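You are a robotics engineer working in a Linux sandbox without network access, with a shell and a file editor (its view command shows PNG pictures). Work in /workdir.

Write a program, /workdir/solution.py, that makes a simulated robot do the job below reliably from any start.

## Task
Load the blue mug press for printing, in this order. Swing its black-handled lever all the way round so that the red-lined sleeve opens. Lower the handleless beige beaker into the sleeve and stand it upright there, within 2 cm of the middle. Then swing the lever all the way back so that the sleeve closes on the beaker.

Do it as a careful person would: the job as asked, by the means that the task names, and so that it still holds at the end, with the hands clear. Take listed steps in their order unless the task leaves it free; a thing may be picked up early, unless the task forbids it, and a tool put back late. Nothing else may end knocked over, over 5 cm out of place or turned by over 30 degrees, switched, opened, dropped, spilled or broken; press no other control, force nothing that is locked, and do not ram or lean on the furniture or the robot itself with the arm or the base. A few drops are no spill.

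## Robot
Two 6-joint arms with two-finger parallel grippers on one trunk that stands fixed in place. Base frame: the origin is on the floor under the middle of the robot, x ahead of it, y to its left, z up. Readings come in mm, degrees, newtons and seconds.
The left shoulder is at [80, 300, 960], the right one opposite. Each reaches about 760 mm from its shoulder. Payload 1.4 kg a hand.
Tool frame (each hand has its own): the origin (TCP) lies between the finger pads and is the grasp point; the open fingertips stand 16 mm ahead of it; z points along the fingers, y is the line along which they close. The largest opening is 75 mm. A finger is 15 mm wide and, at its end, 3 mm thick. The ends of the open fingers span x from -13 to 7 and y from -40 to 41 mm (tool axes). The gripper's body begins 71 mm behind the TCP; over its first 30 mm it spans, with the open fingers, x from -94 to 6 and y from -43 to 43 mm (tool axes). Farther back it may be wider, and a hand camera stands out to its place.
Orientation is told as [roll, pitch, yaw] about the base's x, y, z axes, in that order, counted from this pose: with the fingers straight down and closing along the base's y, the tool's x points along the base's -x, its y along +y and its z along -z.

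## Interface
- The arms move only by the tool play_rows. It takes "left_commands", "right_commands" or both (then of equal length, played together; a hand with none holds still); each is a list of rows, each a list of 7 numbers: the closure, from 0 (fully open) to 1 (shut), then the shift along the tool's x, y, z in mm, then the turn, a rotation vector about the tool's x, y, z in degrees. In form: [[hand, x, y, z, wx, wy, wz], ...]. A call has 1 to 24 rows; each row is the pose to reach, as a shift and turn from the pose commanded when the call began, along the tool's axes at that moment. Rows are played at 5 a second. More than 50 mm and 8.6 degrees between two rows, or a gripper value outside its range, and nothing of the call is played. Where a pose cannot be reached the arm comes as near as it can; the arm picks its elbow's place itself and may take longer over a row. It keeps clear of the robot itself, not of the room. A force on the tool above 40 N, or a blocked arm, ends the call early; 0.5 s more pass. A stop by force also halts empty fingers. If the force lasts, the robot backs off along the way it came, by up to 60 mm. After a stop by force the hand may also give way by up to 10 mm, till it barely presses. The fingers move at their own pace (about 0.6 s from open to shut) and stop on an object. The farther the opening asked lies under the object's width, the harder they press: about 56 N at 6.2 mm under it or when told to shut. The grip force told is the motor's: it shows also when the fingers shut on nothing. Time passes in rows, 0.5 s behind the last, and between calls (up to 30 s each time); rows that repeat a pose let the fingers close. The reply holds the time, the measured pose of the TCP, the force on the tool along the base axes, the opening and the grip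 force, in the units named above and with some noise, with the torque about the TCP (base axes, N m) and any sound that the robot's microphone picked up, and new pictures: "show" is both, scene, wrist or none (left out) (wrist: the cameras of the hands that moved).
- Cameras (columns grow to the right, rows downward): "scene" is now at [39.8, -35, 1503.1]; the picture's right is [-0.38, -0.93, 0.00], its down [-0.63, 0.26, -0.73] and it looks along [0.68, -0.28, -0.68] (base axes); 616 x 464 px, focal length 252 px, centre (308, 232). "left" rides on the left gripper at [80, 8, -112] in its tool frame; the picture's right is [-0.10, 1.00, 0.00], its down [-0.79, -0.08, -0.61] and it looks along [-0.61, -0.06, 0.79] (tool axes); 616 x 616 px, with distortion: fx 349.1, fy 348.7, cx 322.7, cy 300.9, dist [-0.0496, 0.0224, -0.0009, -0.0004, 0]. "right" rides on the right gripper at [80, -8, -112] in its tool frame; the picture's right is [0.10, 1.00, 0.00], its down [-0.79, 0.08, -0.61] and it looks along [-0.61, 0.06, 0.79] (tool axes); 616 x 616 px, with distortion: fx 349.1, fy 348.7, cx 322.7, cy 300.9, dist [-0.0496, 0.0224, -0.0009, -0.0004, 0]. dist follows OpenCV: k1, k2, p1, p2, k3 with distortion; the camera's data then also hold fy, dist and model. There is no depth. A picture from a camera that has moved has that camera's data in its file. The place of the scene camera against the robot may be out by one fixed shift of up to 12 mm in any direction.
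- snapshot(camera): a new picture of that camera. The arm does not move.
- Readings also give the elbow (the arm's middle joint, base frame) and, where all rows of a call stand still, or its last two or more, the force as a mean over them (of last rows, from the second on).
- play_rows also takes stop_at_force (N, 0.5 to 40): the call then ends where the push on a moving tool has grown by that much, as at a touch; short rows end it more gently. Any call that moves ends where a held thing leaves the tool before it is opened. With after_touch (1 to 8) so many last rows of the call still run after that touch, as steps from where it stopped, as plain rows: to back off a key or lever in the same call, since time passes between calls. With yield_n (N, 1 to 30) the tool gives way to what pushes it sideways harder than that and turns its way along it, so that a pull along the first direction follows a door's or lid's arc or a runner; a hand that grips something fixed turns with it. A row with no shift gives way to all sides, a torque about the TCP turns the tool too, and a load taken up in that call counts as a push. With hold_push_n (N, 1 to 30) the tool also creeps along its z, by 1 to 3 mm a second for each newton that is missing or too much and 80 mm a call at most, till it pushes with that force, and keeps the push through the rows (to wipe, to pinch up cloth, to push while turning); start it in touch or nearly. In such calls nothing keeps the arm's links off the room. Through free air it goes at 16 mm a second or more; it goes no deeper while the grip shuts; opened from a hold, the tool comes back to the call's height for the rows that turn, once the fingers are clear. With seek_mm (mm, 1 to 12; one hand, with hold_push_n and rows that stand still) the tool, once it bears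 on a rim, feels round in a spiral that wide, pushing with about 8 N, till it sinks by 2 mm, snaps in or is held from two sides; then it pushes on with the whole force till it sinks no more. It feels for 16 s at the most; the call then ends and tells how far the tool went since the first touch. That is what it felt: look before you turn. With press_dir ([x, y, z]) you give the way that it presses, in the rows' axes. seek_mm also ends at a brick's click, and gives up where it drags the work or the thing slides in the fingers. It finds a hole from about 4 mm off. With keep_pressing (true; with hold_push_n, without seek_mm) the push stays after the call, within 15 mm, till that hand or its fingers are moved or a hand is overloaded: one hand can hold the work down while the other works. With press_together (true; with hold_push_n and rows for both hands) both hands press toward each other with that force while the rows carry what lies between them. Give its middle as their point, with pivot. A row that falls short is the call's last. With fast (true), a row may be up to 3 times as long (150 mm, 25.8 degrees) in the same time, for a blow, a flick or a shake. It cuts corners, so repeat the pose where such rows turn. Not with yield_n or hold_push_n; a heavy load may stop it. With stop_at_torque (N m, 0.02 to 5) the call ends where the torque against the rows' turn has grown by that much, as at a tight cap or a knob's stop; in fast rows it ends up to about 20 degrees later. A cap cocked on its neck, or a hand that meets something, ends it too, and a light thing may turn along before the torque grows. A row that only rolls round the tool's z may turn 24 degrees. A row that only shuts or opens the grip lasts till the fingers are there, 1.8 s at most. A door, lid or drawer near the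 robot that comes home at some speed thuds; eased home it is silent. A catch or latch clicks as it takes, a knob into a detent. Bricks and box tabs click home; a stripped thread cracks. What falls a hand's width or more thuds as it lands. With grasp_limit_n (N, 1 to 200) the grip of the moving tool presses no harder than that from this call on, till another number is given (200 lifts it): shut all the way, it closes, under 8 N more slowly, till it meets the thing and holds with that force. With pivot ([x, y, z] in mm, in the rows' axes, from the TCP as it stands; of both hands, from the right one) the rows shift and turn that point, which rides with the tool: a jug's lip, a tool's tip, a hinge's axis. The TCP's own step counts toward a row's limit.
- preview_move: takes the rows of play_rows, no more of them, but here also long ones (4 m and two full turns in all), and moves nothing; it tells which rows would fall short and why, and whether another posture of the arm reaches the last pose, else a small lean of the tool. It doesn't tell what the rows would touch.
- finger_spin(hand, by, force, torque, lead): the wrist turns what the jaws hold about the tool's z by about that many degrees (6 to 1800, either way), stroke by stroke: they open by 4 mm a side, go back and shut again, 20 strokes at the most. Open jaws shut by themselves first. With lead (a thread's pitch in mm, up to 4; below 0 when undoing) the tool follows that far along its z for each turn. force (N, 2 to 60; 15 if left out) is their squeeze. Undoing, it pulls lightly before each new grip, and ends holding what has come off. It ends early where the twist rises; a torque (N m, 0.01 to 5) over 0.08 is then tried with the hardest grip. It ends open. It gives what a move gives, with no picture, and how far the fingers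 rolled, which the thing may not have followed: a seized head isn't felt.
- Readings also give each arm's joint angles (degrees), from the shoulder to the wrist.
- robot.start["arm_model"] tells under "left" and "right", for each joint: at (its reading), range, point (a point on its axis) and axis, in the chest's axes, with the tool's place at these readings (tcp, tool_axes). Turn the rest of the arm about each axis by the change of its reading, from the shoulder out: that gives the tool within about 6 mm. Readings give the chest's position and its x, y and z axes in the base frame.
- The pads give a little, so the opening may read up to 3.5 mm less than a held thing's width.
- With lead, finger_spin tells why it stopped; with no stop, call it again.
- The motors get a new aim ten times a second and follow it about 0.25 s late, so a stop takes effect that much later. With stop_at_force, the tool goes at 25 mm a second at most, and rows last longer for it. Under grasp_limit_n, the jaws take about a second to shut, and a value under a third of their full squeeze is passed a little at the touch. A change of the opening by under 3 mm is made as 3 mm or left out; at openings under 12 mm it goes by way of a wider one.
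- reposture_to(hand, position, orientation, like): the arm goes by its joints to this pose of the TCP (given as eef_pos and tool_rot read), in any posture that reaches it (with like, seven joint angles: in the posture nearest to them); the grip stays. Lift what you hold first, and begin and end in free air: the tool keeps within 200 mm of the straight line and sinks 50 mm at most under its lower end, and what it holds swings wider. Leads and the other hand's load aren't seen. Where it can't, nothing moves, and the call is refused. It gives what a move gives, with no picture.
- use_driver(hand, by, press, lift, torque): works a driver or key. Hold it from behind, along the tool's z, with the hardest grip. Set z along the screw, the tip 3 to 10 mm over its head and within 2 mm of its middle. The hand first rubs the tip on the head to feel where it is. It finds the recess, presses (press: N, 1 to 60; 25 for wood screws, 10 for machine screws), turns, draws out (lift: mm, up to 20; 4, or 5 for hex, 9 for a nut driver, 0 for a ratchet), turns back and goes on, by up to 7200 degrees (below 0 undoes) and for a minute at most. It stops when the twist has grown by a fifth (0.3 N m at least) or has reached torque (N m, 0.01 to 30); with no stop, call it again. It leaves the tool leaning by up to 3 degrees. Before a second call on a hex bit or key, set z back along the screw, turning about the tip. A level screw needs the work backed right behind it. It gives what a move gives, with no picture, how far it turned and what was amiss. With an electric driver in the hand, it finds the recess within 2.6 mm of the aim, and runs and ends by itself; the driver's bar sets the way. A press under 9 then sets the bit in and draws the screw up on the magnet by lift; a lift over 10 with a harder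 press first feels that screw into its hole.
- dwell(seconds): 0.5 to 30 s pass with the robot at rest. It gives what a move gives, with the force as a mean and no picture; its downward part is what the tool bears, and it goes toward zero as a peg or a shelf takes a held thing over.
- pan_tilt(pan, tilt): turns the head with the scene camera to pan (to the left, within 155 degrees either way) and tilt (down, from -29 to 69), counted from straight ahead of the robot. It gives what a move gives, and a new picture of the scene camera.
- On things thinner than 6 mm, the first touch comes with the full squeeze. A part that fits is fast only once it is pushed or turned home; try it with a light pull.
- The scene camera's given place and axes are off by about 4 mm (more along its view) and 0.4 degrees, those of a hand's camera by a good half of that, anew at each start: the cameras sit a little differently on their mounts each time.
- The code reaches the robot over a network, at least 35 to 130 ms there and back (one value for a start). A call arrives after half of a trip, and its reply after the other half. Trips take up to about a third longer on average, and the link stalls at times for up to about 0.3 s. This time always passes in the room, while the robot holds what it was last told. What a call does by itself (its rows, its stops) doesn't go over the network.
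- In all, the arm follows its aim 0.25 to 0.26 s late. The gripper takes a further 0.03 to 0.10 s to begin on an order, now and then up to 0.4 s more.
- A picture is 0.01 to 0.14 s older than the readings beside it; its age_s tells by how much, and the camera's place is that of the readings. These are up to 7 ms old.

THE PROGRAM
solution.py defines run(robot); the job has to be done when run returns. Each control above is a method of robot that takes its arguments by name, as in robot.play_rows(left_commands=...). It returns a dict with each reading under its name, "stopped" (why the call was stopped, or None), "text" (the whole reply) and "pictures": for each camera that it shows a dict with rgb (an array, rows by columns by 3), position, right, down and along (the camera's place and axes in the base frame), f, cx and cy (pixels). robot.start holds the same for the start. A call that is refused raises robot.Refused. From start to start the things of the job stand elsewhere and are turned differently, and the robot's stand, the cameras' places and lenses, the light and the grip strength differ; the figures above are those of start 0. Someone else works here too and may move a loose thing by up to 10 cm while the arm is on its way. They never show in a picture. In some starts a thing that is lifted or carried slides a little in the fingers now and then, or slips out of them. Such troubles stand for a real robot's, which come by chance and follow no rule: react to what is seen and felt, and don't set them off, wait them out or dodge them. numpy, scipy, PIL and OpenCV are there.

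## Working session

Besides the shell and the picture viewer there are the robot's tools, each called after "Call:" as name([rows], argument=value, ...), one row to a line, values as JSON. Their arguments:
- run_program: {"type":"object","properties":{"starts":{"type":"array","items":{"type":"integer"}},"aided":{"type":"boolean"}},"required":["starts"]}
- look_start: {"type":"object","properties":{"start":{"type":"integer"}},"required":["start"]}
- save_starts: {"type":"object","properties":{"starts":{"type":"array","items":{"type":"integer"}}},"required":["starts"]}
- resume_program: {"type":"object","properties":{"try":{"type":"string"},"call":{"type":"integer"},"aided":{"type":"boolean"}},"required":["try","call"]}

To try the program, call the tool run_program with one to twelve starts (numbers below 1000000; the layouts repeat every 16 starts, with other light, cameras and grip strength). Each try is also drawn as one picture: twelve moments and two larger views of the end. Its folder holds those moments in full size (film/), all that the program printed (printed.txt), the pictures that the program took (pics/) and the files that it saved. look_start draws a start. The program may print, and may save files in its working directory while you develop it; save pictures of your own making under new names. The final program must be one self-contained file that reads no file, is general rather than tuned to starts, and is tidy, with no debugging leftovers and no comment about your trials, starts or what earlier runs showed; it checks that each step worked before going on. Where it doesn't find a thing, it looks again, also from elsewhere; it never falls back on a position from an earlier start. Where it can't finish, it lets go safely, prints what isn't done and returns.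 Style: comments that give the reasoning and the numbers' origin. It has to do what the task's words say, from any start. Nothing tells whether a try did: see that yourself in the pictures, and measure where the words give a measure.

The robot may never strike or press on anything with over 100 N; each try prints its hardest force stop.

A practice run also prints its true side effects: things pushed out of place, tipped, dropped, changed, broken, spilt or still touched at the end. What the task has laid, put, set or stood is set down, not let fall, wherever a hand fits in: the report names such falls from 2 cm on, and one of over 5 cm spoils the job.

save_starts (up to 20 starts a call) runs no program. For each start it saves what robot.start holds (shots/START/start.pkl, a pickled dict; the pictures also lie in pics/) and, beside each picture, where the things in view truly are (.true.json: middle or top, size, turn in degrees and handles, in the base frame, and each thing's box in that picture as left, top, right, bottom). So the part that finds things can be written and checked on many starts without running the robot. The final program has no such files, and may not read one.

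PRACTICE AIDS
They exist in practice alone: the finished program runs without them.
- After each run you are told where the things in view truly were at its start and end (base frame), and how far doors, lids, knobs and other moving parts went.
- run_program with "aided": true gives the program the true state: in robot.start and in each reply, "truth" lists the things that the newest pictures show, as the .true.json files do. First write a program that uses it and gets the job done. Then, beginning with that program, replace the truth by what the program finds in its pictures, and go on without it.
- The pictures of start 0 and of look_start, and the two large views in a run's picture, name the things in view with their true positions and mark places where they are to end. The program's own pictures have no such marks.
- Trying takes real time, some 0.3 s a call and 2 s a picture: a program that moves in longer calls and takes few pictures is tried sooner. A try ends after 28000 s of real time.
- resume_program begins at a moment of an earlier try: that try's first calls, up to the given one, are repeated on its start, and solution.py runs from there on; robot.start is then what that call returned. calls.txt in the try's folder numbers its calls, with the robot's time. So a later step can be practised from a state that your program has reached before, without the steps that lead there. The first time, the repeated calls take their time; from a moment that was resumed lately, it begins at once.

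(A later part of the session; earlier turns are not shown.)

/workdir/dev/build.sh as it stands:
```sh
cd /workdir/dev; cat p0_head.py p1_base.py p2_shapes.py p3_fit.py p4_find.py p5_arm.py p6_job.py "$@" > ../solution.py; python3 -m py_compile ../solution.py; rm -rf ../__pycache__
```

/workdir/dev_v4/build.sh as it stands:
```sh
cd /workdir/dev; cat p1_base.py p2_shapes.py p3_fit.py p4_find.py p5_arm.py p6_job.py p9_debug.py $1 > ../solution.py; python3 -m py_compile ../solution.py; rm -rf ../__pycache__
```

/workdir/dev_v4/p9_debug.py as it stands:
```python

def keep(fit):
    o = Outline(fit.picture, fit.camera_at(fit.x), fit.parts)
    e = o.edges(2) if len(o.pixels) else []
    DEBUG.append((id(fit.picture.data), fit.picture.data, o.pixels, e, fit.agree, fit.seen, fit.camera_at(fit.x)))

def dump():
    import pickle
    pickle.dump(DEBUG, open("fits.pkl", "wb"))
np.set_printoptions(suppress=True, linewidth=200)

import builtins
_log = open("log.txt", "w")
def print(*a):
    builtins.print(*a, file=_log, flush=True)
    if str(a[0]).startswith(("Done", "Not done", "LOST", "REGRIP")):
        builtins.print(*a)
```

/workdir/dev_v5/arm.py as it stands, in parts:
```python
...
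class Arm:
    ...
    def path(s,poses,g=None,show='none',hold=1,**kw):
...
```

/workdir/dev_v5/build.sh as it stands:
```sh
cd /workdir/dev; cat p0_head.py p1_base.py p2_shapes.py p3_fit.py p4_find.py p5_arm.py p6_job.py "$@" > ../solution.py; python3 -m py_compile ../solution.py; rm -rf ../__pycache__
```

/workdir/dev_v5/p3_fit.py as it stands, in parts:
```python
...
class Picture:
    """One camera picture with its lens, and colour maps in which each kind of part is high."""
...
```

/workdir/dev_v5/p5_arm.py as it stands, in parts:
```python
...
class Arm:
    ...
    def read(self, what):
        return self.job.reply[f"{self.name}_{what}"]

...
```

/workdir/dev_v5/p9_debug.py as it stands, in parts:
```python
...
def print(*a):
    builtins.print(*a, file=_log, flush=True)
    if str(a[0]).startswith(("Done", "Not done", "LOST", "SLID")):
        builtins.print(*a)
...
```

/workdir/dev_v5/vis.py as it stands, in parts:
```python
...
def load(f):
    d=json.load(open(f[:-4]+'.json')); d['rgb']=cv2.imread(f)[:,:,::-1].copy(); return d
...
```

```bash
cd /workdir; cat > dev/sheet.py <<'E'
import sys,glob,os
from PIL import Image,ImageDraw
def sheet(rows,out,w=200):
    n=max(len(f) for _,f in rows)
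    im=Image.new("RGB",(w*n,w*len(rows)))
    d=ImageDraw.Draw(im)
    for r,(name,fs) in enumerate(rows):
        for c,f in enumerate(fs):
            p=Image.open(f).convert("RGB")
            if "scene" in f: p=p.crop((208,90,408,290)) if False else p.crop((180,80,440,340))
            im.paste(p.resize((w,w)),(c*w,r*w)); d.text((c*w+3,r*w+3),name+" "+os.path.basename(f)[:-4],fill=(255,255,0))
    im.save(out)
rows=[]
for a in sys.argv[2:]:
    run,lo,hi=a.split(":")
    fs=[f for f in sorted(glob.glob(f"runs/{run}/pics/*.png")) if int(lo)<=int(os.path.basename(f)[:3])<=int(hi)]
    for i in range(0,len(fs),8): rows.append((run[-3:],fs[i:i+8]))
sheet(rows,sys.argv[1])
E
python3 dev/sheet.py m1.png 025_start411:32:96 024_start405:33:112; python3 dev/sheet.py m2.png 024_start406:30:85 025_start408:30:90
```

```text
(no output)
```

View /workdir/m1.png

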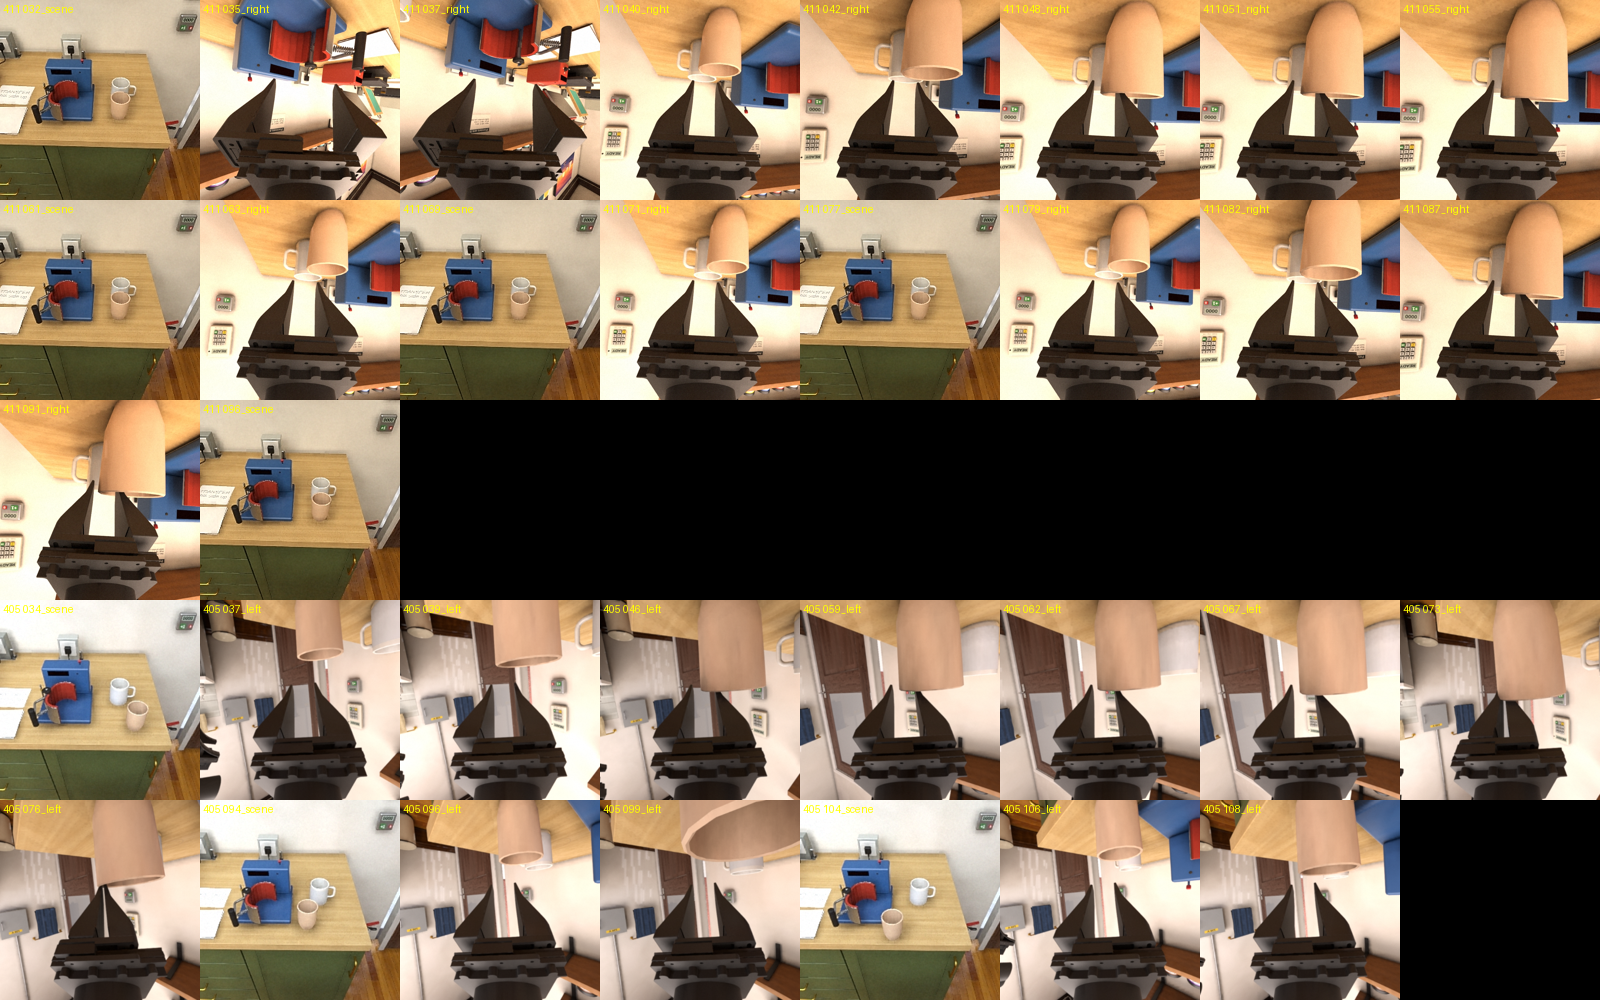

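View /workdir/m2.png

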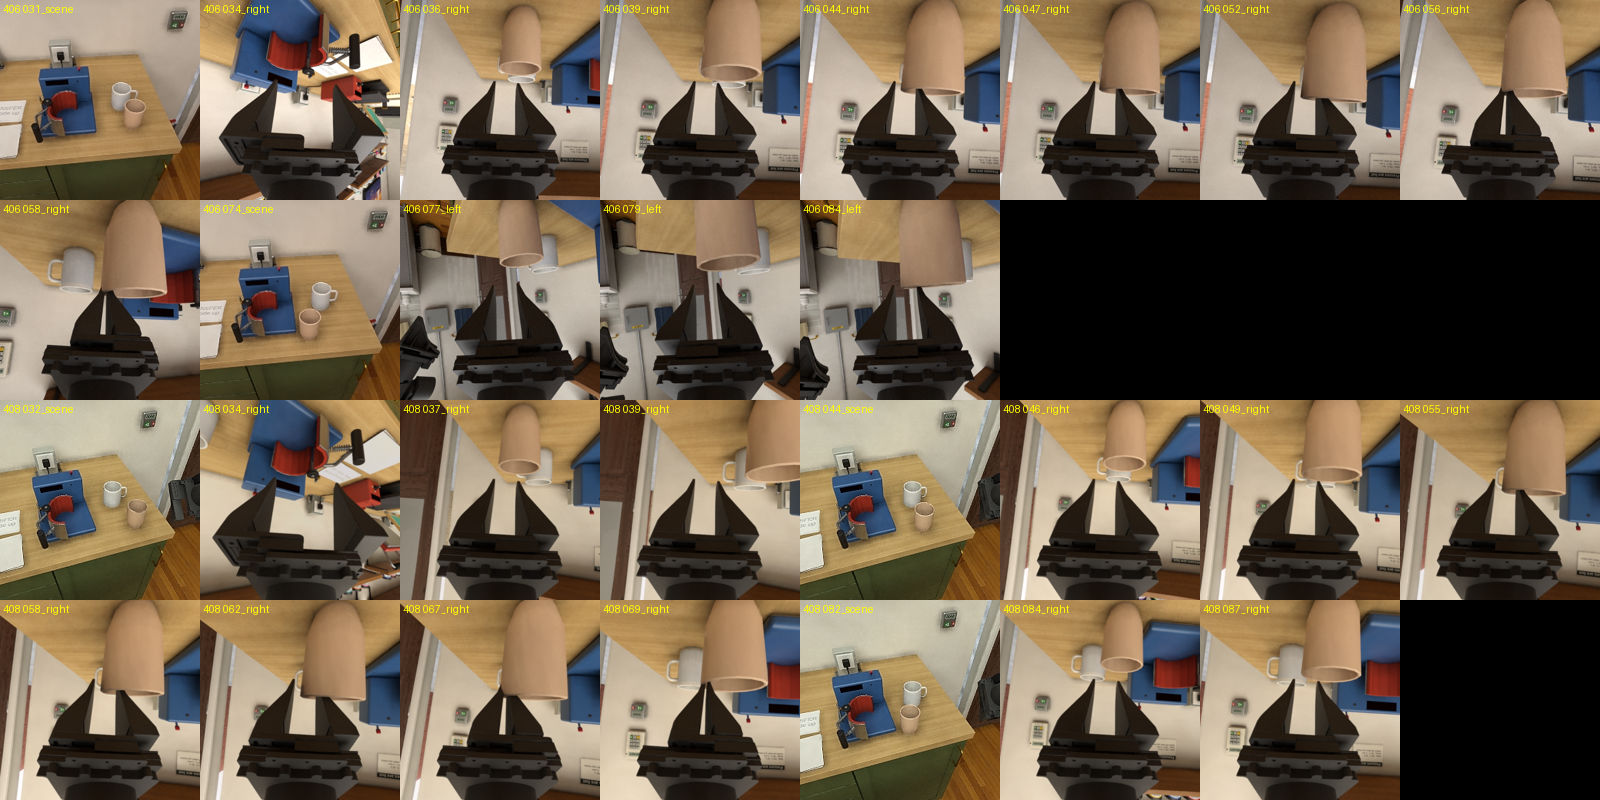

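```bash
cd /workdir; cp solution.py dev/solution_025.py; sh dev/build.sh p9_debug.py; cat dev/fits.py
```

```text
import sys,pickle,cv2,numpy as np,glob
# fits.py run first last : montage of the pictures with their fitted outlines
run=glob.glob(f"/workdir/runs/{sys.argv[1]}")[0]
F=pickle.load(open(run+'/fits.pkl','rb'));ims={};txt={}
for k,d,px,e,a,s,_ in F:
    im=ims.setdefault(k,(d['rgb'].copy(),'dist' in d))[0];txt[k]=txt.get(k,'')+f' {a}/{s}'
    for p,x in zip(px,e): cv2.circle(im,tuple(np.round(p*16).astype(int)),16,(0,255,0) if abs(x)<1.2 else (255,0,255),-1,cv2.LINE_AA,4)
out=[]
for i,(k,(im,h)) in enumerate(ims.items()):
    c=np.zeros((616,616,3),np.uint8);c[:im.shape[0]]=im[::-1,::-1,::-1] if h else im[:,:,::-1];cv2.putText(c,f'#{i}'+txt[k],(5,20),0,.6,(0,255,255),2);out.append(c)
print(len(out),'pictures')
sel=[out[int(i)] for i in sys.argv[2].split(',') if int(i)<len(out)]
cols=int(sys.argv[3]) if len(sys.argv)>3 else 3
while len(sel)%cols: sel.append(sel[0]*0)
m=np.vstack([np.hstack(sel[i:i+cols]) for i in range(0,len(sel),cols)])
if cols>3: m=cv2.resize(m,None,fx=3/cols,fy=3/cols,interpolation=cv2.INTER_AREA)
cv2.imwrite('/workdir/m1.png',m)
```

Call:
run_program(starts=[411], aided=true)

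```text
start 411: the program ran to its end; ended at 229 s after 119 calls; force stops 0; side effects: none; picture: runs/026_start411/film.png
truly, at the start (base frame, mm): mug press clamp middle [578.0, 158.0, 974.0], turned to 58.0 degrees (shut 0.0, open 58.0); bisque beaker middle [607.0, -72.0, 933.0], turned 170.0 degrees; mug press cradle top [648.0, 150.0, 904.0], turned -90.0 degrees; hardboard place mat middle [563.0, 430.0, 886.0], turned -87.0 degrees; hardboard place mat middle [563.0, 430.0, 882.0], turned -90.0 degrees; mug press jaw middle [623.0, 154.0, 949.0], turned to -0.0 degrees (shut 0.0, open 14.0); transfer card middle [728.0, 430.0, 883.0], turned -93.0 degrees; transfer card middle [728.0, 430.0, 881.0], turned -90.0 degrees; mug press middle [683.0, 150.0, 960.0], turned -90.0 degrees; mug with transfer middle [718.0, -97.0, 927.0], turned -90.0 degrees; screen bench fourth unit top drawer middle [667.0, 557.0, 741.0], slid to 0.0 (shut 0.0, open 380.0)
truly, at the end (base frame, mm): mug press clamp middle [578.0, 158.0, 974.0], turned to 57.9 degrees (shut 0.0, open 58.0); bisque beaker middle [657.0, 152.0, 959.0], turned -124.0 degrees; hardboard place mat middle [563.0, 430.0, 886.0], turned -87.0 degrees; hardboard place mat middle [563.0, 430.0, 882.0], turned -90.0 degrees; mug press jaw middle [621.0, 154.0, 949.0], turned to 2.1 degrees (shut 0.0, open 14.0)
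truly, parts that move: mug press clamp turns from 0 (shut) to 58 (open) degrees: 58 at the start, -0 to 58 on the way, 57.9 at the end; mug press jaw turns from 0 (shut) to 14 (open) degrees: -0 at the start, -0 to 2.1 on the way, 2.1 at the end; screen bench fourth unit top drawer slides from 0 (shut) to 380 (open) mm: 0 at the start, 0 to 0 on the way, 0 at the end; mug press power switch turns from -24 (shut) to 24 (open) degrees: -24 at the start, -24 to -24 on the way, -24 at the end; heat press heat dial turns from 0 (shut) to 180 (open) degrees: 0 at the start, 0 to 0 on the way, 0 at the end
Done: the beaker stands in the closed sleeve, 8 mm from its middle.
```

```bash
cd /workdir; grep -v "^   \(left\|right\) t" runs/026_start411/log.txt | cut -c1-150 | grep -v "clamp" | head -90; python3 dev/fits.py 026_start411 5,6,7,8,9,10,11,12,13,14,15,16 4
```

```text
   look left 116/125 err [-4.9 -2.6  2.7  7.5  8.5 15.9] new [-4.9 -2.6  2.7  7.5  8.5 15.9] sd [ 2.8  2.2  3.5 12.8 14.6 15. ] True
lever seen -0.2
      TRUE bisque beaker [607.0, -72.0, 933.0] 0 None
   look left 77/79 err [-6.1 -3.1  0.8  7.2  4.6 12.1] new [ 0.3  0.  -0.3 -1.9 -1.4 -4.3] sd [0.8 0.7 0.7 4.6 3.6 3.7] True
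lever seen -0.0
      TRUE bisque beaker [607.0, -72.0, 933.0] 0 None
   look left 98/110 err [-4.9 -3.2  0.7  3.6 10.3 18.3] new [ 0.  -0.2 -0.2 -3.   2.9  2.6] sd [0.6 0.6 0.6 3.1 2.8 2.9] True
lever seen 58.3
      TRUE bisque beaker [607.0, -72.0, 933.0] 0 None
beaker at [ -45.2 -224.4    0.2]
PLAN right [-100. -160.    0.] 48
   look right 70/117 err [-0.6 -1.9  1.2 14.7  9.8 12.6] new [-0.6 -1.9  1.2 14.7  9.8 12.6] sd [ 3.   2.7  2.9 13.9 14.5 17. ] False
   look right 82/109 err [-0.5 -1.9  1.4 12.7 12.1 13. ] new [-0.5 -1.9  1.4 12.7 12.1 13. ] sd [ 3.   2.6  3.  13.7 14.6 16.6] True
   look right 46/65 err [-1.  -1.2  1.  13.  18.3 12.9] new [-0.1  0.2 -0.5 -1.   7.7  0.7] sd [0.7 0.6 0.7 3.7 3.9 3. ] True
   beaker 114 170 foot [ -42.7 -217.2   -0.2] lean 2.8
      TRUE bisque beaker [607.0, -72.0, 933.0] 0 None
   look right 40/55 err [-1.3 -1.1  0.5 14.5 18.3 13.2] new [-0.1  0.2 -0.5  1.3  0.7 -0.1] sd [0.5 0.5 0.4 2.1 2.3 2.3] True
   beaker 99 125 foot [ -43.3 -217.     1.1] lean 0.9
      TRUE bisque beaker [607.0, -72.0, 933.0] 0 None
   look right 41/45 err [-1.2 -1.1  0.5 15.5 18.7 13.2] new [ 0.   0.  -0.1  0.9  0.3 -0. ] sd [0.3 0.5 0.4 2.  1.6 1.7] True
   beaker not seen 67 145
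      TRUE bisque beaker [607.0, -72.0, 933.0] 0 None
   width 0.0
   look right 41/45 err [-1.2 -1.1  0.5 15.8 18.9 13.1] new [ 0.   0.  -0.1  0.5  0.2 -0. ] sd [0.3 0.4 0.4 1.8 1.4 1.4] True
   beaker not seen 78 145
      TRUE bisque beaker [607.0, -72.0, 933.0] 0 None
beaker at [ -43.8 -224.4   -0.3]
PLAN right [-100. -160.    0.] 48
   look right 49/65 err [-1.1 -1.6  0.5 14.1 18.  12.1] new [-0.  -0.3 -0.4  0.6 -0.5 -0.3] sd [0.3 0.4 0.3 1.6 1.6 1.9] True
   beaker 113 170 foot [ -42.  -214.    -1.4] lean 1.8
      TRUE bisque beaker [607.0, -72.0, 933.0] 0 None
   look right 43/54 err [-1.2 -1.3  0.2 15.4 18.9 12.6] new [-0.  -0.  -0.2  0.4 -0.1 -0.1] sd [0.3 0.4 0.4 1.7 1.3 1.4] True
   beaker 102 127 foot [ -42.4 -215.4    0.6] lean 1.1
      TRUE bisque beaker [607.0, -72.0, 933.0] 0 None
   look right 42/46 err [-1.1 -1.4  0.4 15.7 19.8 12.7] new [ 0.1 -0.   0.   0.1  0.5  0.1] sd [0.2 0.4 0.3 1.7 1.2 1.2] True
   beaker 96 144 foot [ -40.3 -215.     0.8] lean 1.9
      TRUE bisque beaker [607.0, -72.0, 933.0] 0 None
   width 3.0
   look right 39/42 err [-1.1 -1.4  0.4 15.9 20.  12.6] new [ 0.   0.   0.   0.2  0.3 -0. ] sd [0.2 0.4 0.4 1.7 1.3 1.3] True
   beaker not seen 53 158
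      TRUE bisque beaker [599.0, -75.0, 933.0] 0 None
beaker at [ -51.4 -228.4    0.2]
PLAN left [ 1.  0. 24.] 62
   look left 0/0 err [-5.2 -0.1  1.2  4.8  9.7 18.7] new [0. 0. 0. 0. 0. 0.] sd [0.5 0.6 0.5 4.1 3.3 2.7] False
   beaker not seen 22 82
      TRUE bisque beaker [515.0, -27.0, 933.0] 0 None
beaker at [-133.8 -177.7    0.2]
PLAN left [ 1.  0. 24.] 58
   look left 0/0 err [-5.2 -0.1  1.4  4.3  8.2 17.7] new [0. 0. 0. 0. 0. 0.] sd [0.5 0.6 0.5 3.8 3.3 2.2] False
   beaker 102 119 foot [-135.7 -176.6    4. ] lean 1.5
      TRUE bisque beaker [515.0, -27.0, 933.0] 0 None
   look left 0/0 err [-5.2  0.   1.3  4.9  8.3 17.9] new [0. 0. 0. 0. 0. 0.] sd [0.5 0.6 0.5 4.1 3.3 2.5] False
   beaker 102 106 foot [-135.3 -178.3    4.6] lean 1.3
      TRUE bisque beaker [515.0, -27.0, 933.0] 0 None
   look left 0/0 err [-5.2  0.   1.3  5.1  8.2 17.9] new [0. 0. 0. 0. 0. 0.] sd [0.5 0.6 0.5 4.2 3.4 2.5] False
   beaker 111 127 foot [-134.6 -177.8    5.5] lean 1.4
      TRUE bisque beaker [515.0, -27.0, 933.0] 0 None
   width 2.6
   look left 0/0 err [-5.3  0.   1.3  5.1  8.2 17.9] new [0. 0. 0. 0. 0. 0.] sd [0.5 0.6 0.5 4.2 3.3 2.5] False
   beaker 114 126 foot [-136.9 -177.7    5.5] lean 1.3
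      TRUE bisque beaker [514.0, -27.0, 933.0] 0 None
   look left 0/0 err [-5.2  0.1  1.3  5.2  8.2 18. ] new [0. 0. 0. 0. 0. 0.] sd [0.5 0.6 0.5 4.3 3.4 2.5] False
   beaker 118 131 foot [-136.6 -178.7    5.4] lean 1.4
      TRUE bisque beaker [514.0, -27.0, 933.0] 0 None
   width 3.0
   look left 0/0 err [-5.2  0.   1.6  5.5  8.  17.7] new [0. 0. 0. 0. 0. 0.] sd [0.7 0.8 0.5 4.4 3.7 4.7] False
   beaker 110 127 foot [-147.1 -174.3   27.7] lean 3.9
      TRUE bisque beaker [507.0, -25.0, 955.0] 5 None
   hold [ 1.9 -0.7 -0.2 -0.6  0.6  0.5] False
   look left 62/62 err [-5.4 -2.4  1.   5.5  7.4 13.1] new [ 0.2  0.1 -0.3 -1.  -1.8 -4.1] sd [0.7 0.7 0.5 2.9 3.  4.8] True
   beaker 105 126 foot [-19.2 -12.9  44.1] lean 0.6
      TRUE bisque beaker [633.0, 137.0, 976.0] 1 None
   hold [ 2.1 -0.9 -0.6 -0.7  0.5  0.6] False
   look left 81/82 err [-5.4 -2.5  1.1  5.3  8.3 13.1] new [-0.   0.   0.  -0.4  0.3 -0.3] sd [0.3 0.5 0.4 1.3 1.5 1.5] True
   beaker 97 104 foot [-1.3 -1.4 34.3] lean 0.8
      TRUE bisque beaker [651.0, 149.0, 967.0] 2 None
   hold [ 2.2 -0.9 -0.7 -0.7  0.5  0.5] False
   set down True [ 4.3 -1.5 25.2]
   look left 100/112 err [-5.  -2.6  2.7  7.5  5.8 14. ] new [-0.1  0.  -0.2 -0.2 -1.9 -0.2] sd [0.3 0.3 0.3 1.3 1.3 1.4] True
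   beaker 96 104 foot [ 5.4 -0.1 27. ] lean 1.6
      TRUE bisque beaker [655.0, 149.0, 958.0] 0 None
stands True
   look left 104/114 err [-5.  -2.7  2.9  7.5  8.  14.2] new [-0.  -0.   0.2 -0.1  1.5  0. ] sd [0.2 0.2 0.2 0.9 0.9 0.9] True
lever seen 58.2
      TRUE bisque beaker [655.0, 149.0, 958.0] 0 None
   look left 99/109 err [-5.  -3.2  0.5  3.6  8.4 17.9] new [-0.1  0.  -0.2 -0.4 -1.6 -0.2] sd [0.3 0.3 0.3 1.  1.3 1.2] True
lever seen 58.4
      TRUE bisque beaker [655.0, 149.0, 958.0] 0 None
   look left 71/73 err [-6.  -3.2  0.8  6.7  4.7 11.9] new [ 0.1 -0.   0.   0.2 -0.1 -0.4] sd [0.3 0.3 0.3 1.5 1.4 1.1] True
lever seen 0.2
32 pictures
```

View /workdir/m1.png

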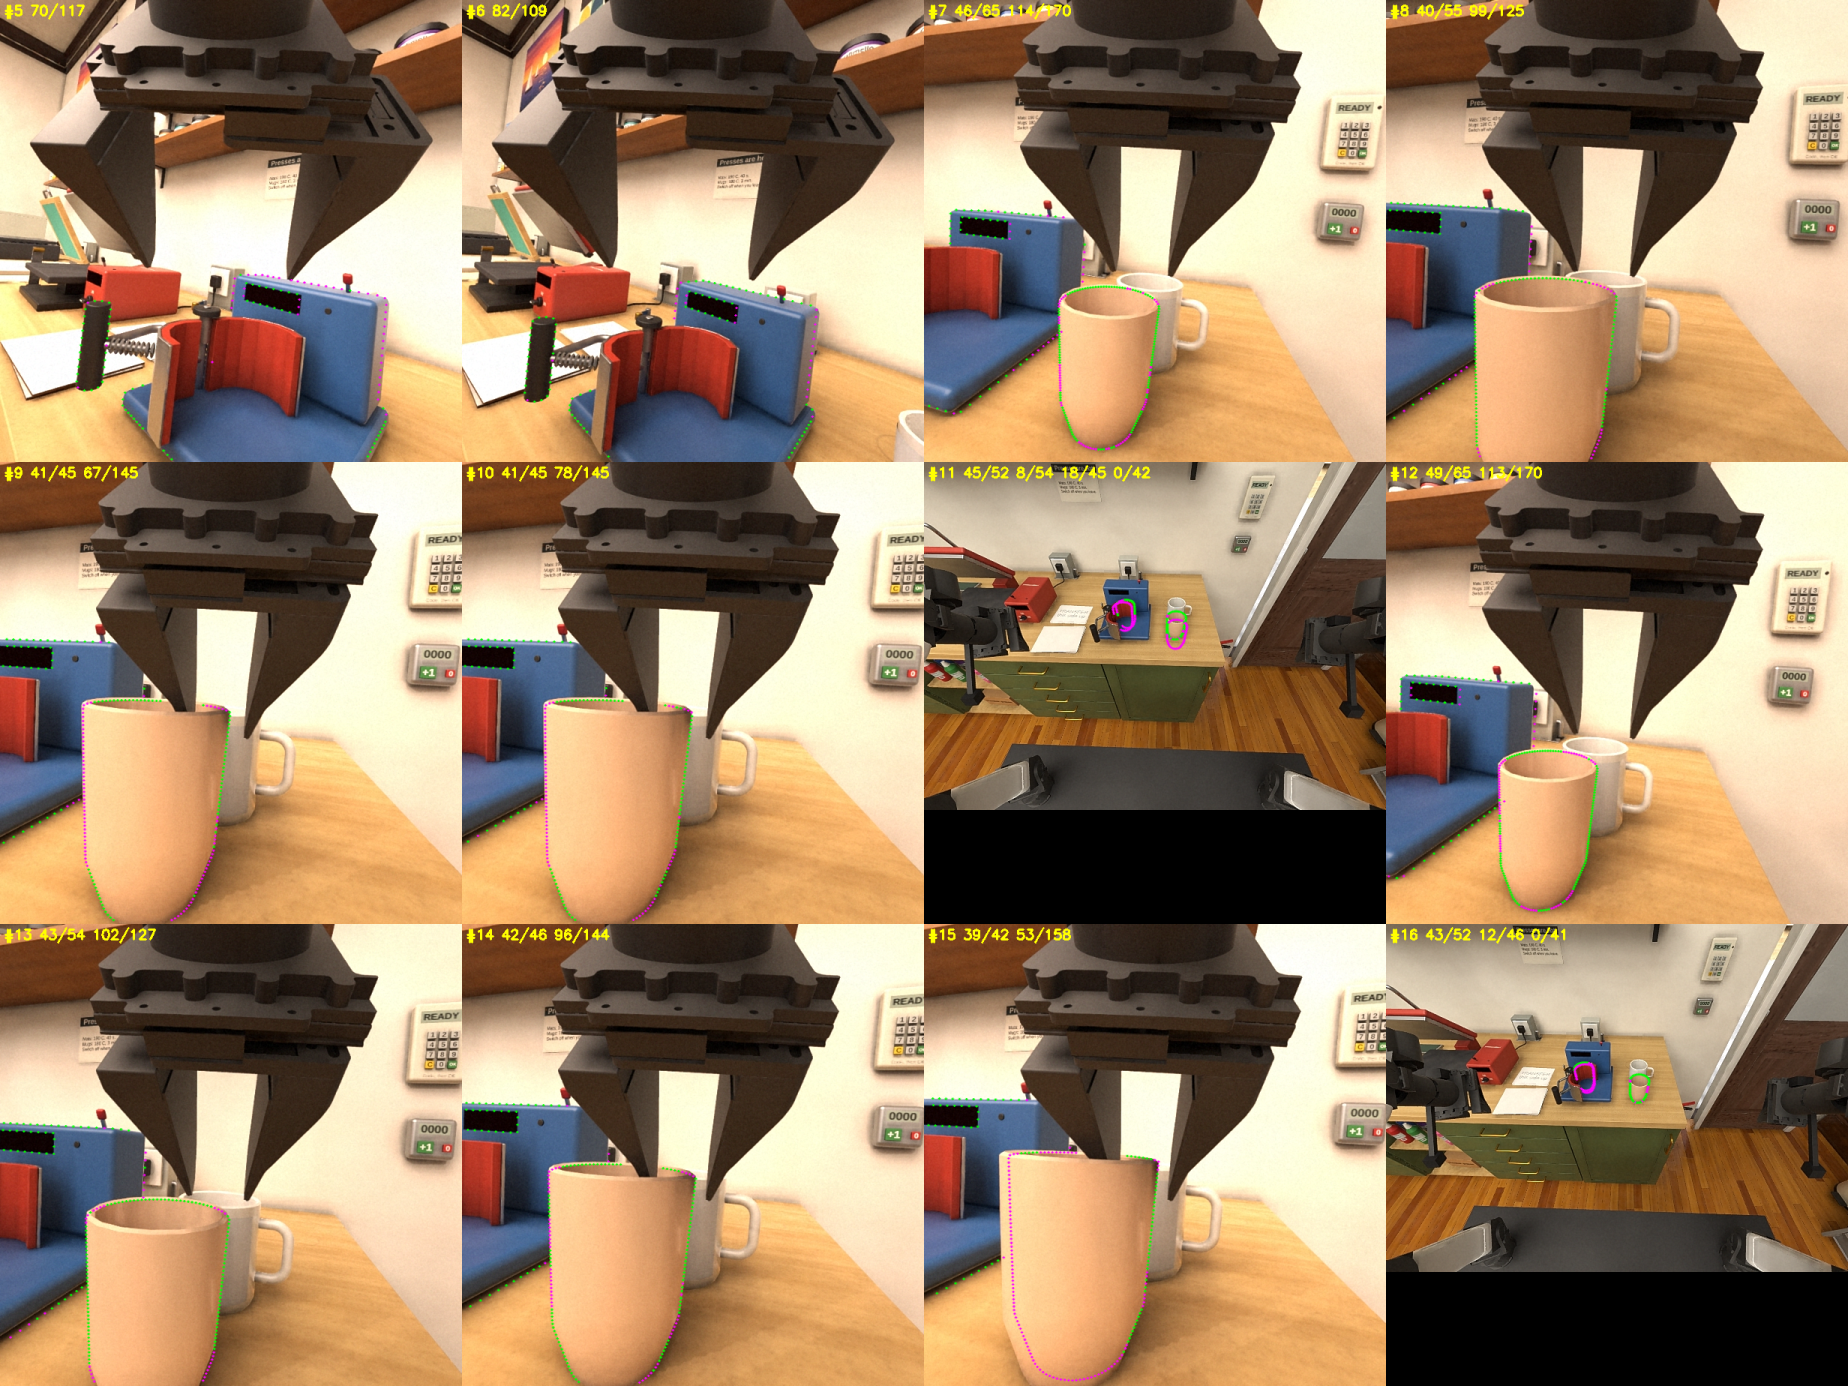

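```bash
cd /workdir; cat > /tmp/a.py <<'E'
import sys,pickle,numpy as np,cv2,glob
sys.path.insert(0,'/workdir/dev')
exec(open('/workdir/dev/solution_025.py').read())
np.set_printoptions(suppress=True,linewidth=200,precision=2)
F=pickle.load(open('/workdir/runs/026_start411/fits.pkl','rb'))
ims={}
for k,d,*_ in F: ims.setdefault(k,d)
d=list(ims.values())[9]
p=Picture(d)
# upside-down view coordinates -> raw
row=615-int((800-462)/462*616)
for c in range(60,330,10):
    col=615-c
    print(c,d['rgb'][row,col],round(float(p.pink[row,col]),3),round(float(p.warmth[row,col]),3))
print('median pink',np.median(p.pink))
E
python3 /tmp/a.py
cat > /tmp/b.py <<'E'
import glob,numpy as np
from PIL import Image
# how often is the red channel clipped, by camera, over all tries
out=[]
for r in sorted(glob.glob('/workdir/runs/02[0-6]_*')):
    row=[]
    for cam in ('left','right','scene'):
        fs=sorted(glob.glob(f'{r}/pics/*_{cam}.png'))[1:]
        if not fs: row.append(np.nan); continue
        v=[(np.array(Image.open(f).convert('RGB'))[...,0]>=250).mean() for f in fs[::3]]
        row.append(np.mean(v))
    print(r.split('/')[-1],np.round(row,2))
E
python3 /tmp/b.py
```

```text
60 [63 63 70] 0.017 -0.083
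70 [67 66 67] 0.01 -0.023
80 [62 58 59] 0.052 -0.015
90 [63 48 35] 0.119 0.273
100 [50 31 20] 0.197 0.533
110 [183 137  95] 0.118 0.35
120 [255 220 161] 0.022 0.305
130 [254 213 153] 0.034 0.321
140 [252 206 149] 0.057 0.316
150 [255 216 155] 0.033 0.327
160 [255 212 152] 0.053 0.326
170 [255 207 148] 0.059 0.331
180 [255 206 148] 0.081 0.328
190 [255 199 139] 0.105 0.346
200 [254 189 129] 0.135 0.358
210 [254 184 126] 0.152 0.368
220 [253 184 126] 0.162 0.37
230 [243 175 118] 0.168 0.378
240 [238 171 115] 0.171 0.386
250 [230 163 110] 0.173 0.395
260 [221 154 103] 0.19 0.389
270 [209 143  98] 0.206 0.393
280 [204 139  91] 0.207 0.397
290 [201 136  86] 0.199 0.442
300 [154 127 107] 0.106 0.172
310 [153 125 106] 0.108 0.18
320 [154 127 103] 0.12 0.184
median pink 0.09266553
020_start200 [0.12 0.02 0.  ]
020_start201 [0.01 0.   0.  ]
020_start202 [0.18 0.06 0.  ]
020_start203 [0.04  nan 0.  ]
020_start204 [0.02  nan 0.  ]
020_start205 [0.01 0.04 0.  ]
020_start206 [ 0. nan  0.]
020_start207 [0.05 0.07 0.  ]
020_start208 [0.02 0.   0.  ]
020_start209 [0.   0.01 0.01]
020_start210 [0.07 0.14 0.  ]
020_start211 [0.04 0.03 0.  ]
021_start200 [0.12 0.01 0.  ]
021_start202 [0.16 0.03 0.  ]
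021_start203 [0.04  nan 0.  ]
021_start204 [0.01  nan 0.  ]
021_start206 [ 0. nan  0.]
021_start207 [0.05 0.07 0.  ]
021_start209 [0.   0.   0.01]
021_start210 [0.05 0.15 0.  ]
022_start300 [0.01  nan 0.  ]
022_start301 [0.22  nan 0.  ]
022_start302 [0.02  nan 0.01]
022_start303 [0.02 0.01 0.  ]
022_start304 [0.05 0.16 0.  ]
022_start305 [0.17 0.13 0.  ]
022_start306 [0.01 0.   0.  ]
022_start307 [0.01 0.26 0.02]
022_start308 [0.02  nan 0.06]
022_start310 [0.05 0.04 0.  ]
023_start301 [0.19 0.   0.  ]
023_start311 [0.04 0.02 0.  ]
023_start312 [0.02 0.   0.  ]
023_start313 [0.08 0.01 0.  ]
023_start314 [0.   0.01 0.  ]
023_start315 [0.01 0.04 0.  ]
024_start400 [0.13 0.05 0.  ]
024_start401 [0.02 0.   0.  ]
024_start402 [0.   0.01 0.  ]
024_start403 [0.05 0.12 0.  ]
024_start404 [ 0. nan  0.]
024_start405 [0.17  nan 0.08]
024_start406 [0.   0.01 0.  ]
024_start407 [0.01  nan 0.  ]
025_start408 [0.06 0.   0.01]
025_start409 [0.09 0.   0.  ]
025_start410 [0.07 0.06 0.  ]
025_start411 [0.01 0.33 0.01]
025_start412 [ 0. nan  0.]
025_start413 [0.02 0.03 0.  ]
025_start414 [0.05  nan 0.  ]
025_start415 [0. 0. 0.]
026_start411 [0.01 0.32 0.01]
```

```bash
cd /workdir/dev; cat > p8_corpus.py <<'E'


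CORPUS = []
_fit_beaker = fit_beaker
def fit_beaker(picture, camera, guess, doubt, hiding=()):
    r = _fit_beaker(picture, camera, guess, doubt, hiding)
    CORPUS.append((picture.data, picture.cover, camera, guess, doubt, hiding, None if r is None else r.pose))
    return r
_run2 = run
def run(robot):
    try:
        _run2(robot)
    finally:
        pickle.dump(CORPUS, open("corpus.pkl", "wb"))
E
sh build.sh p9_debug.py p8_corpus.py
```

```text
(no output)
```

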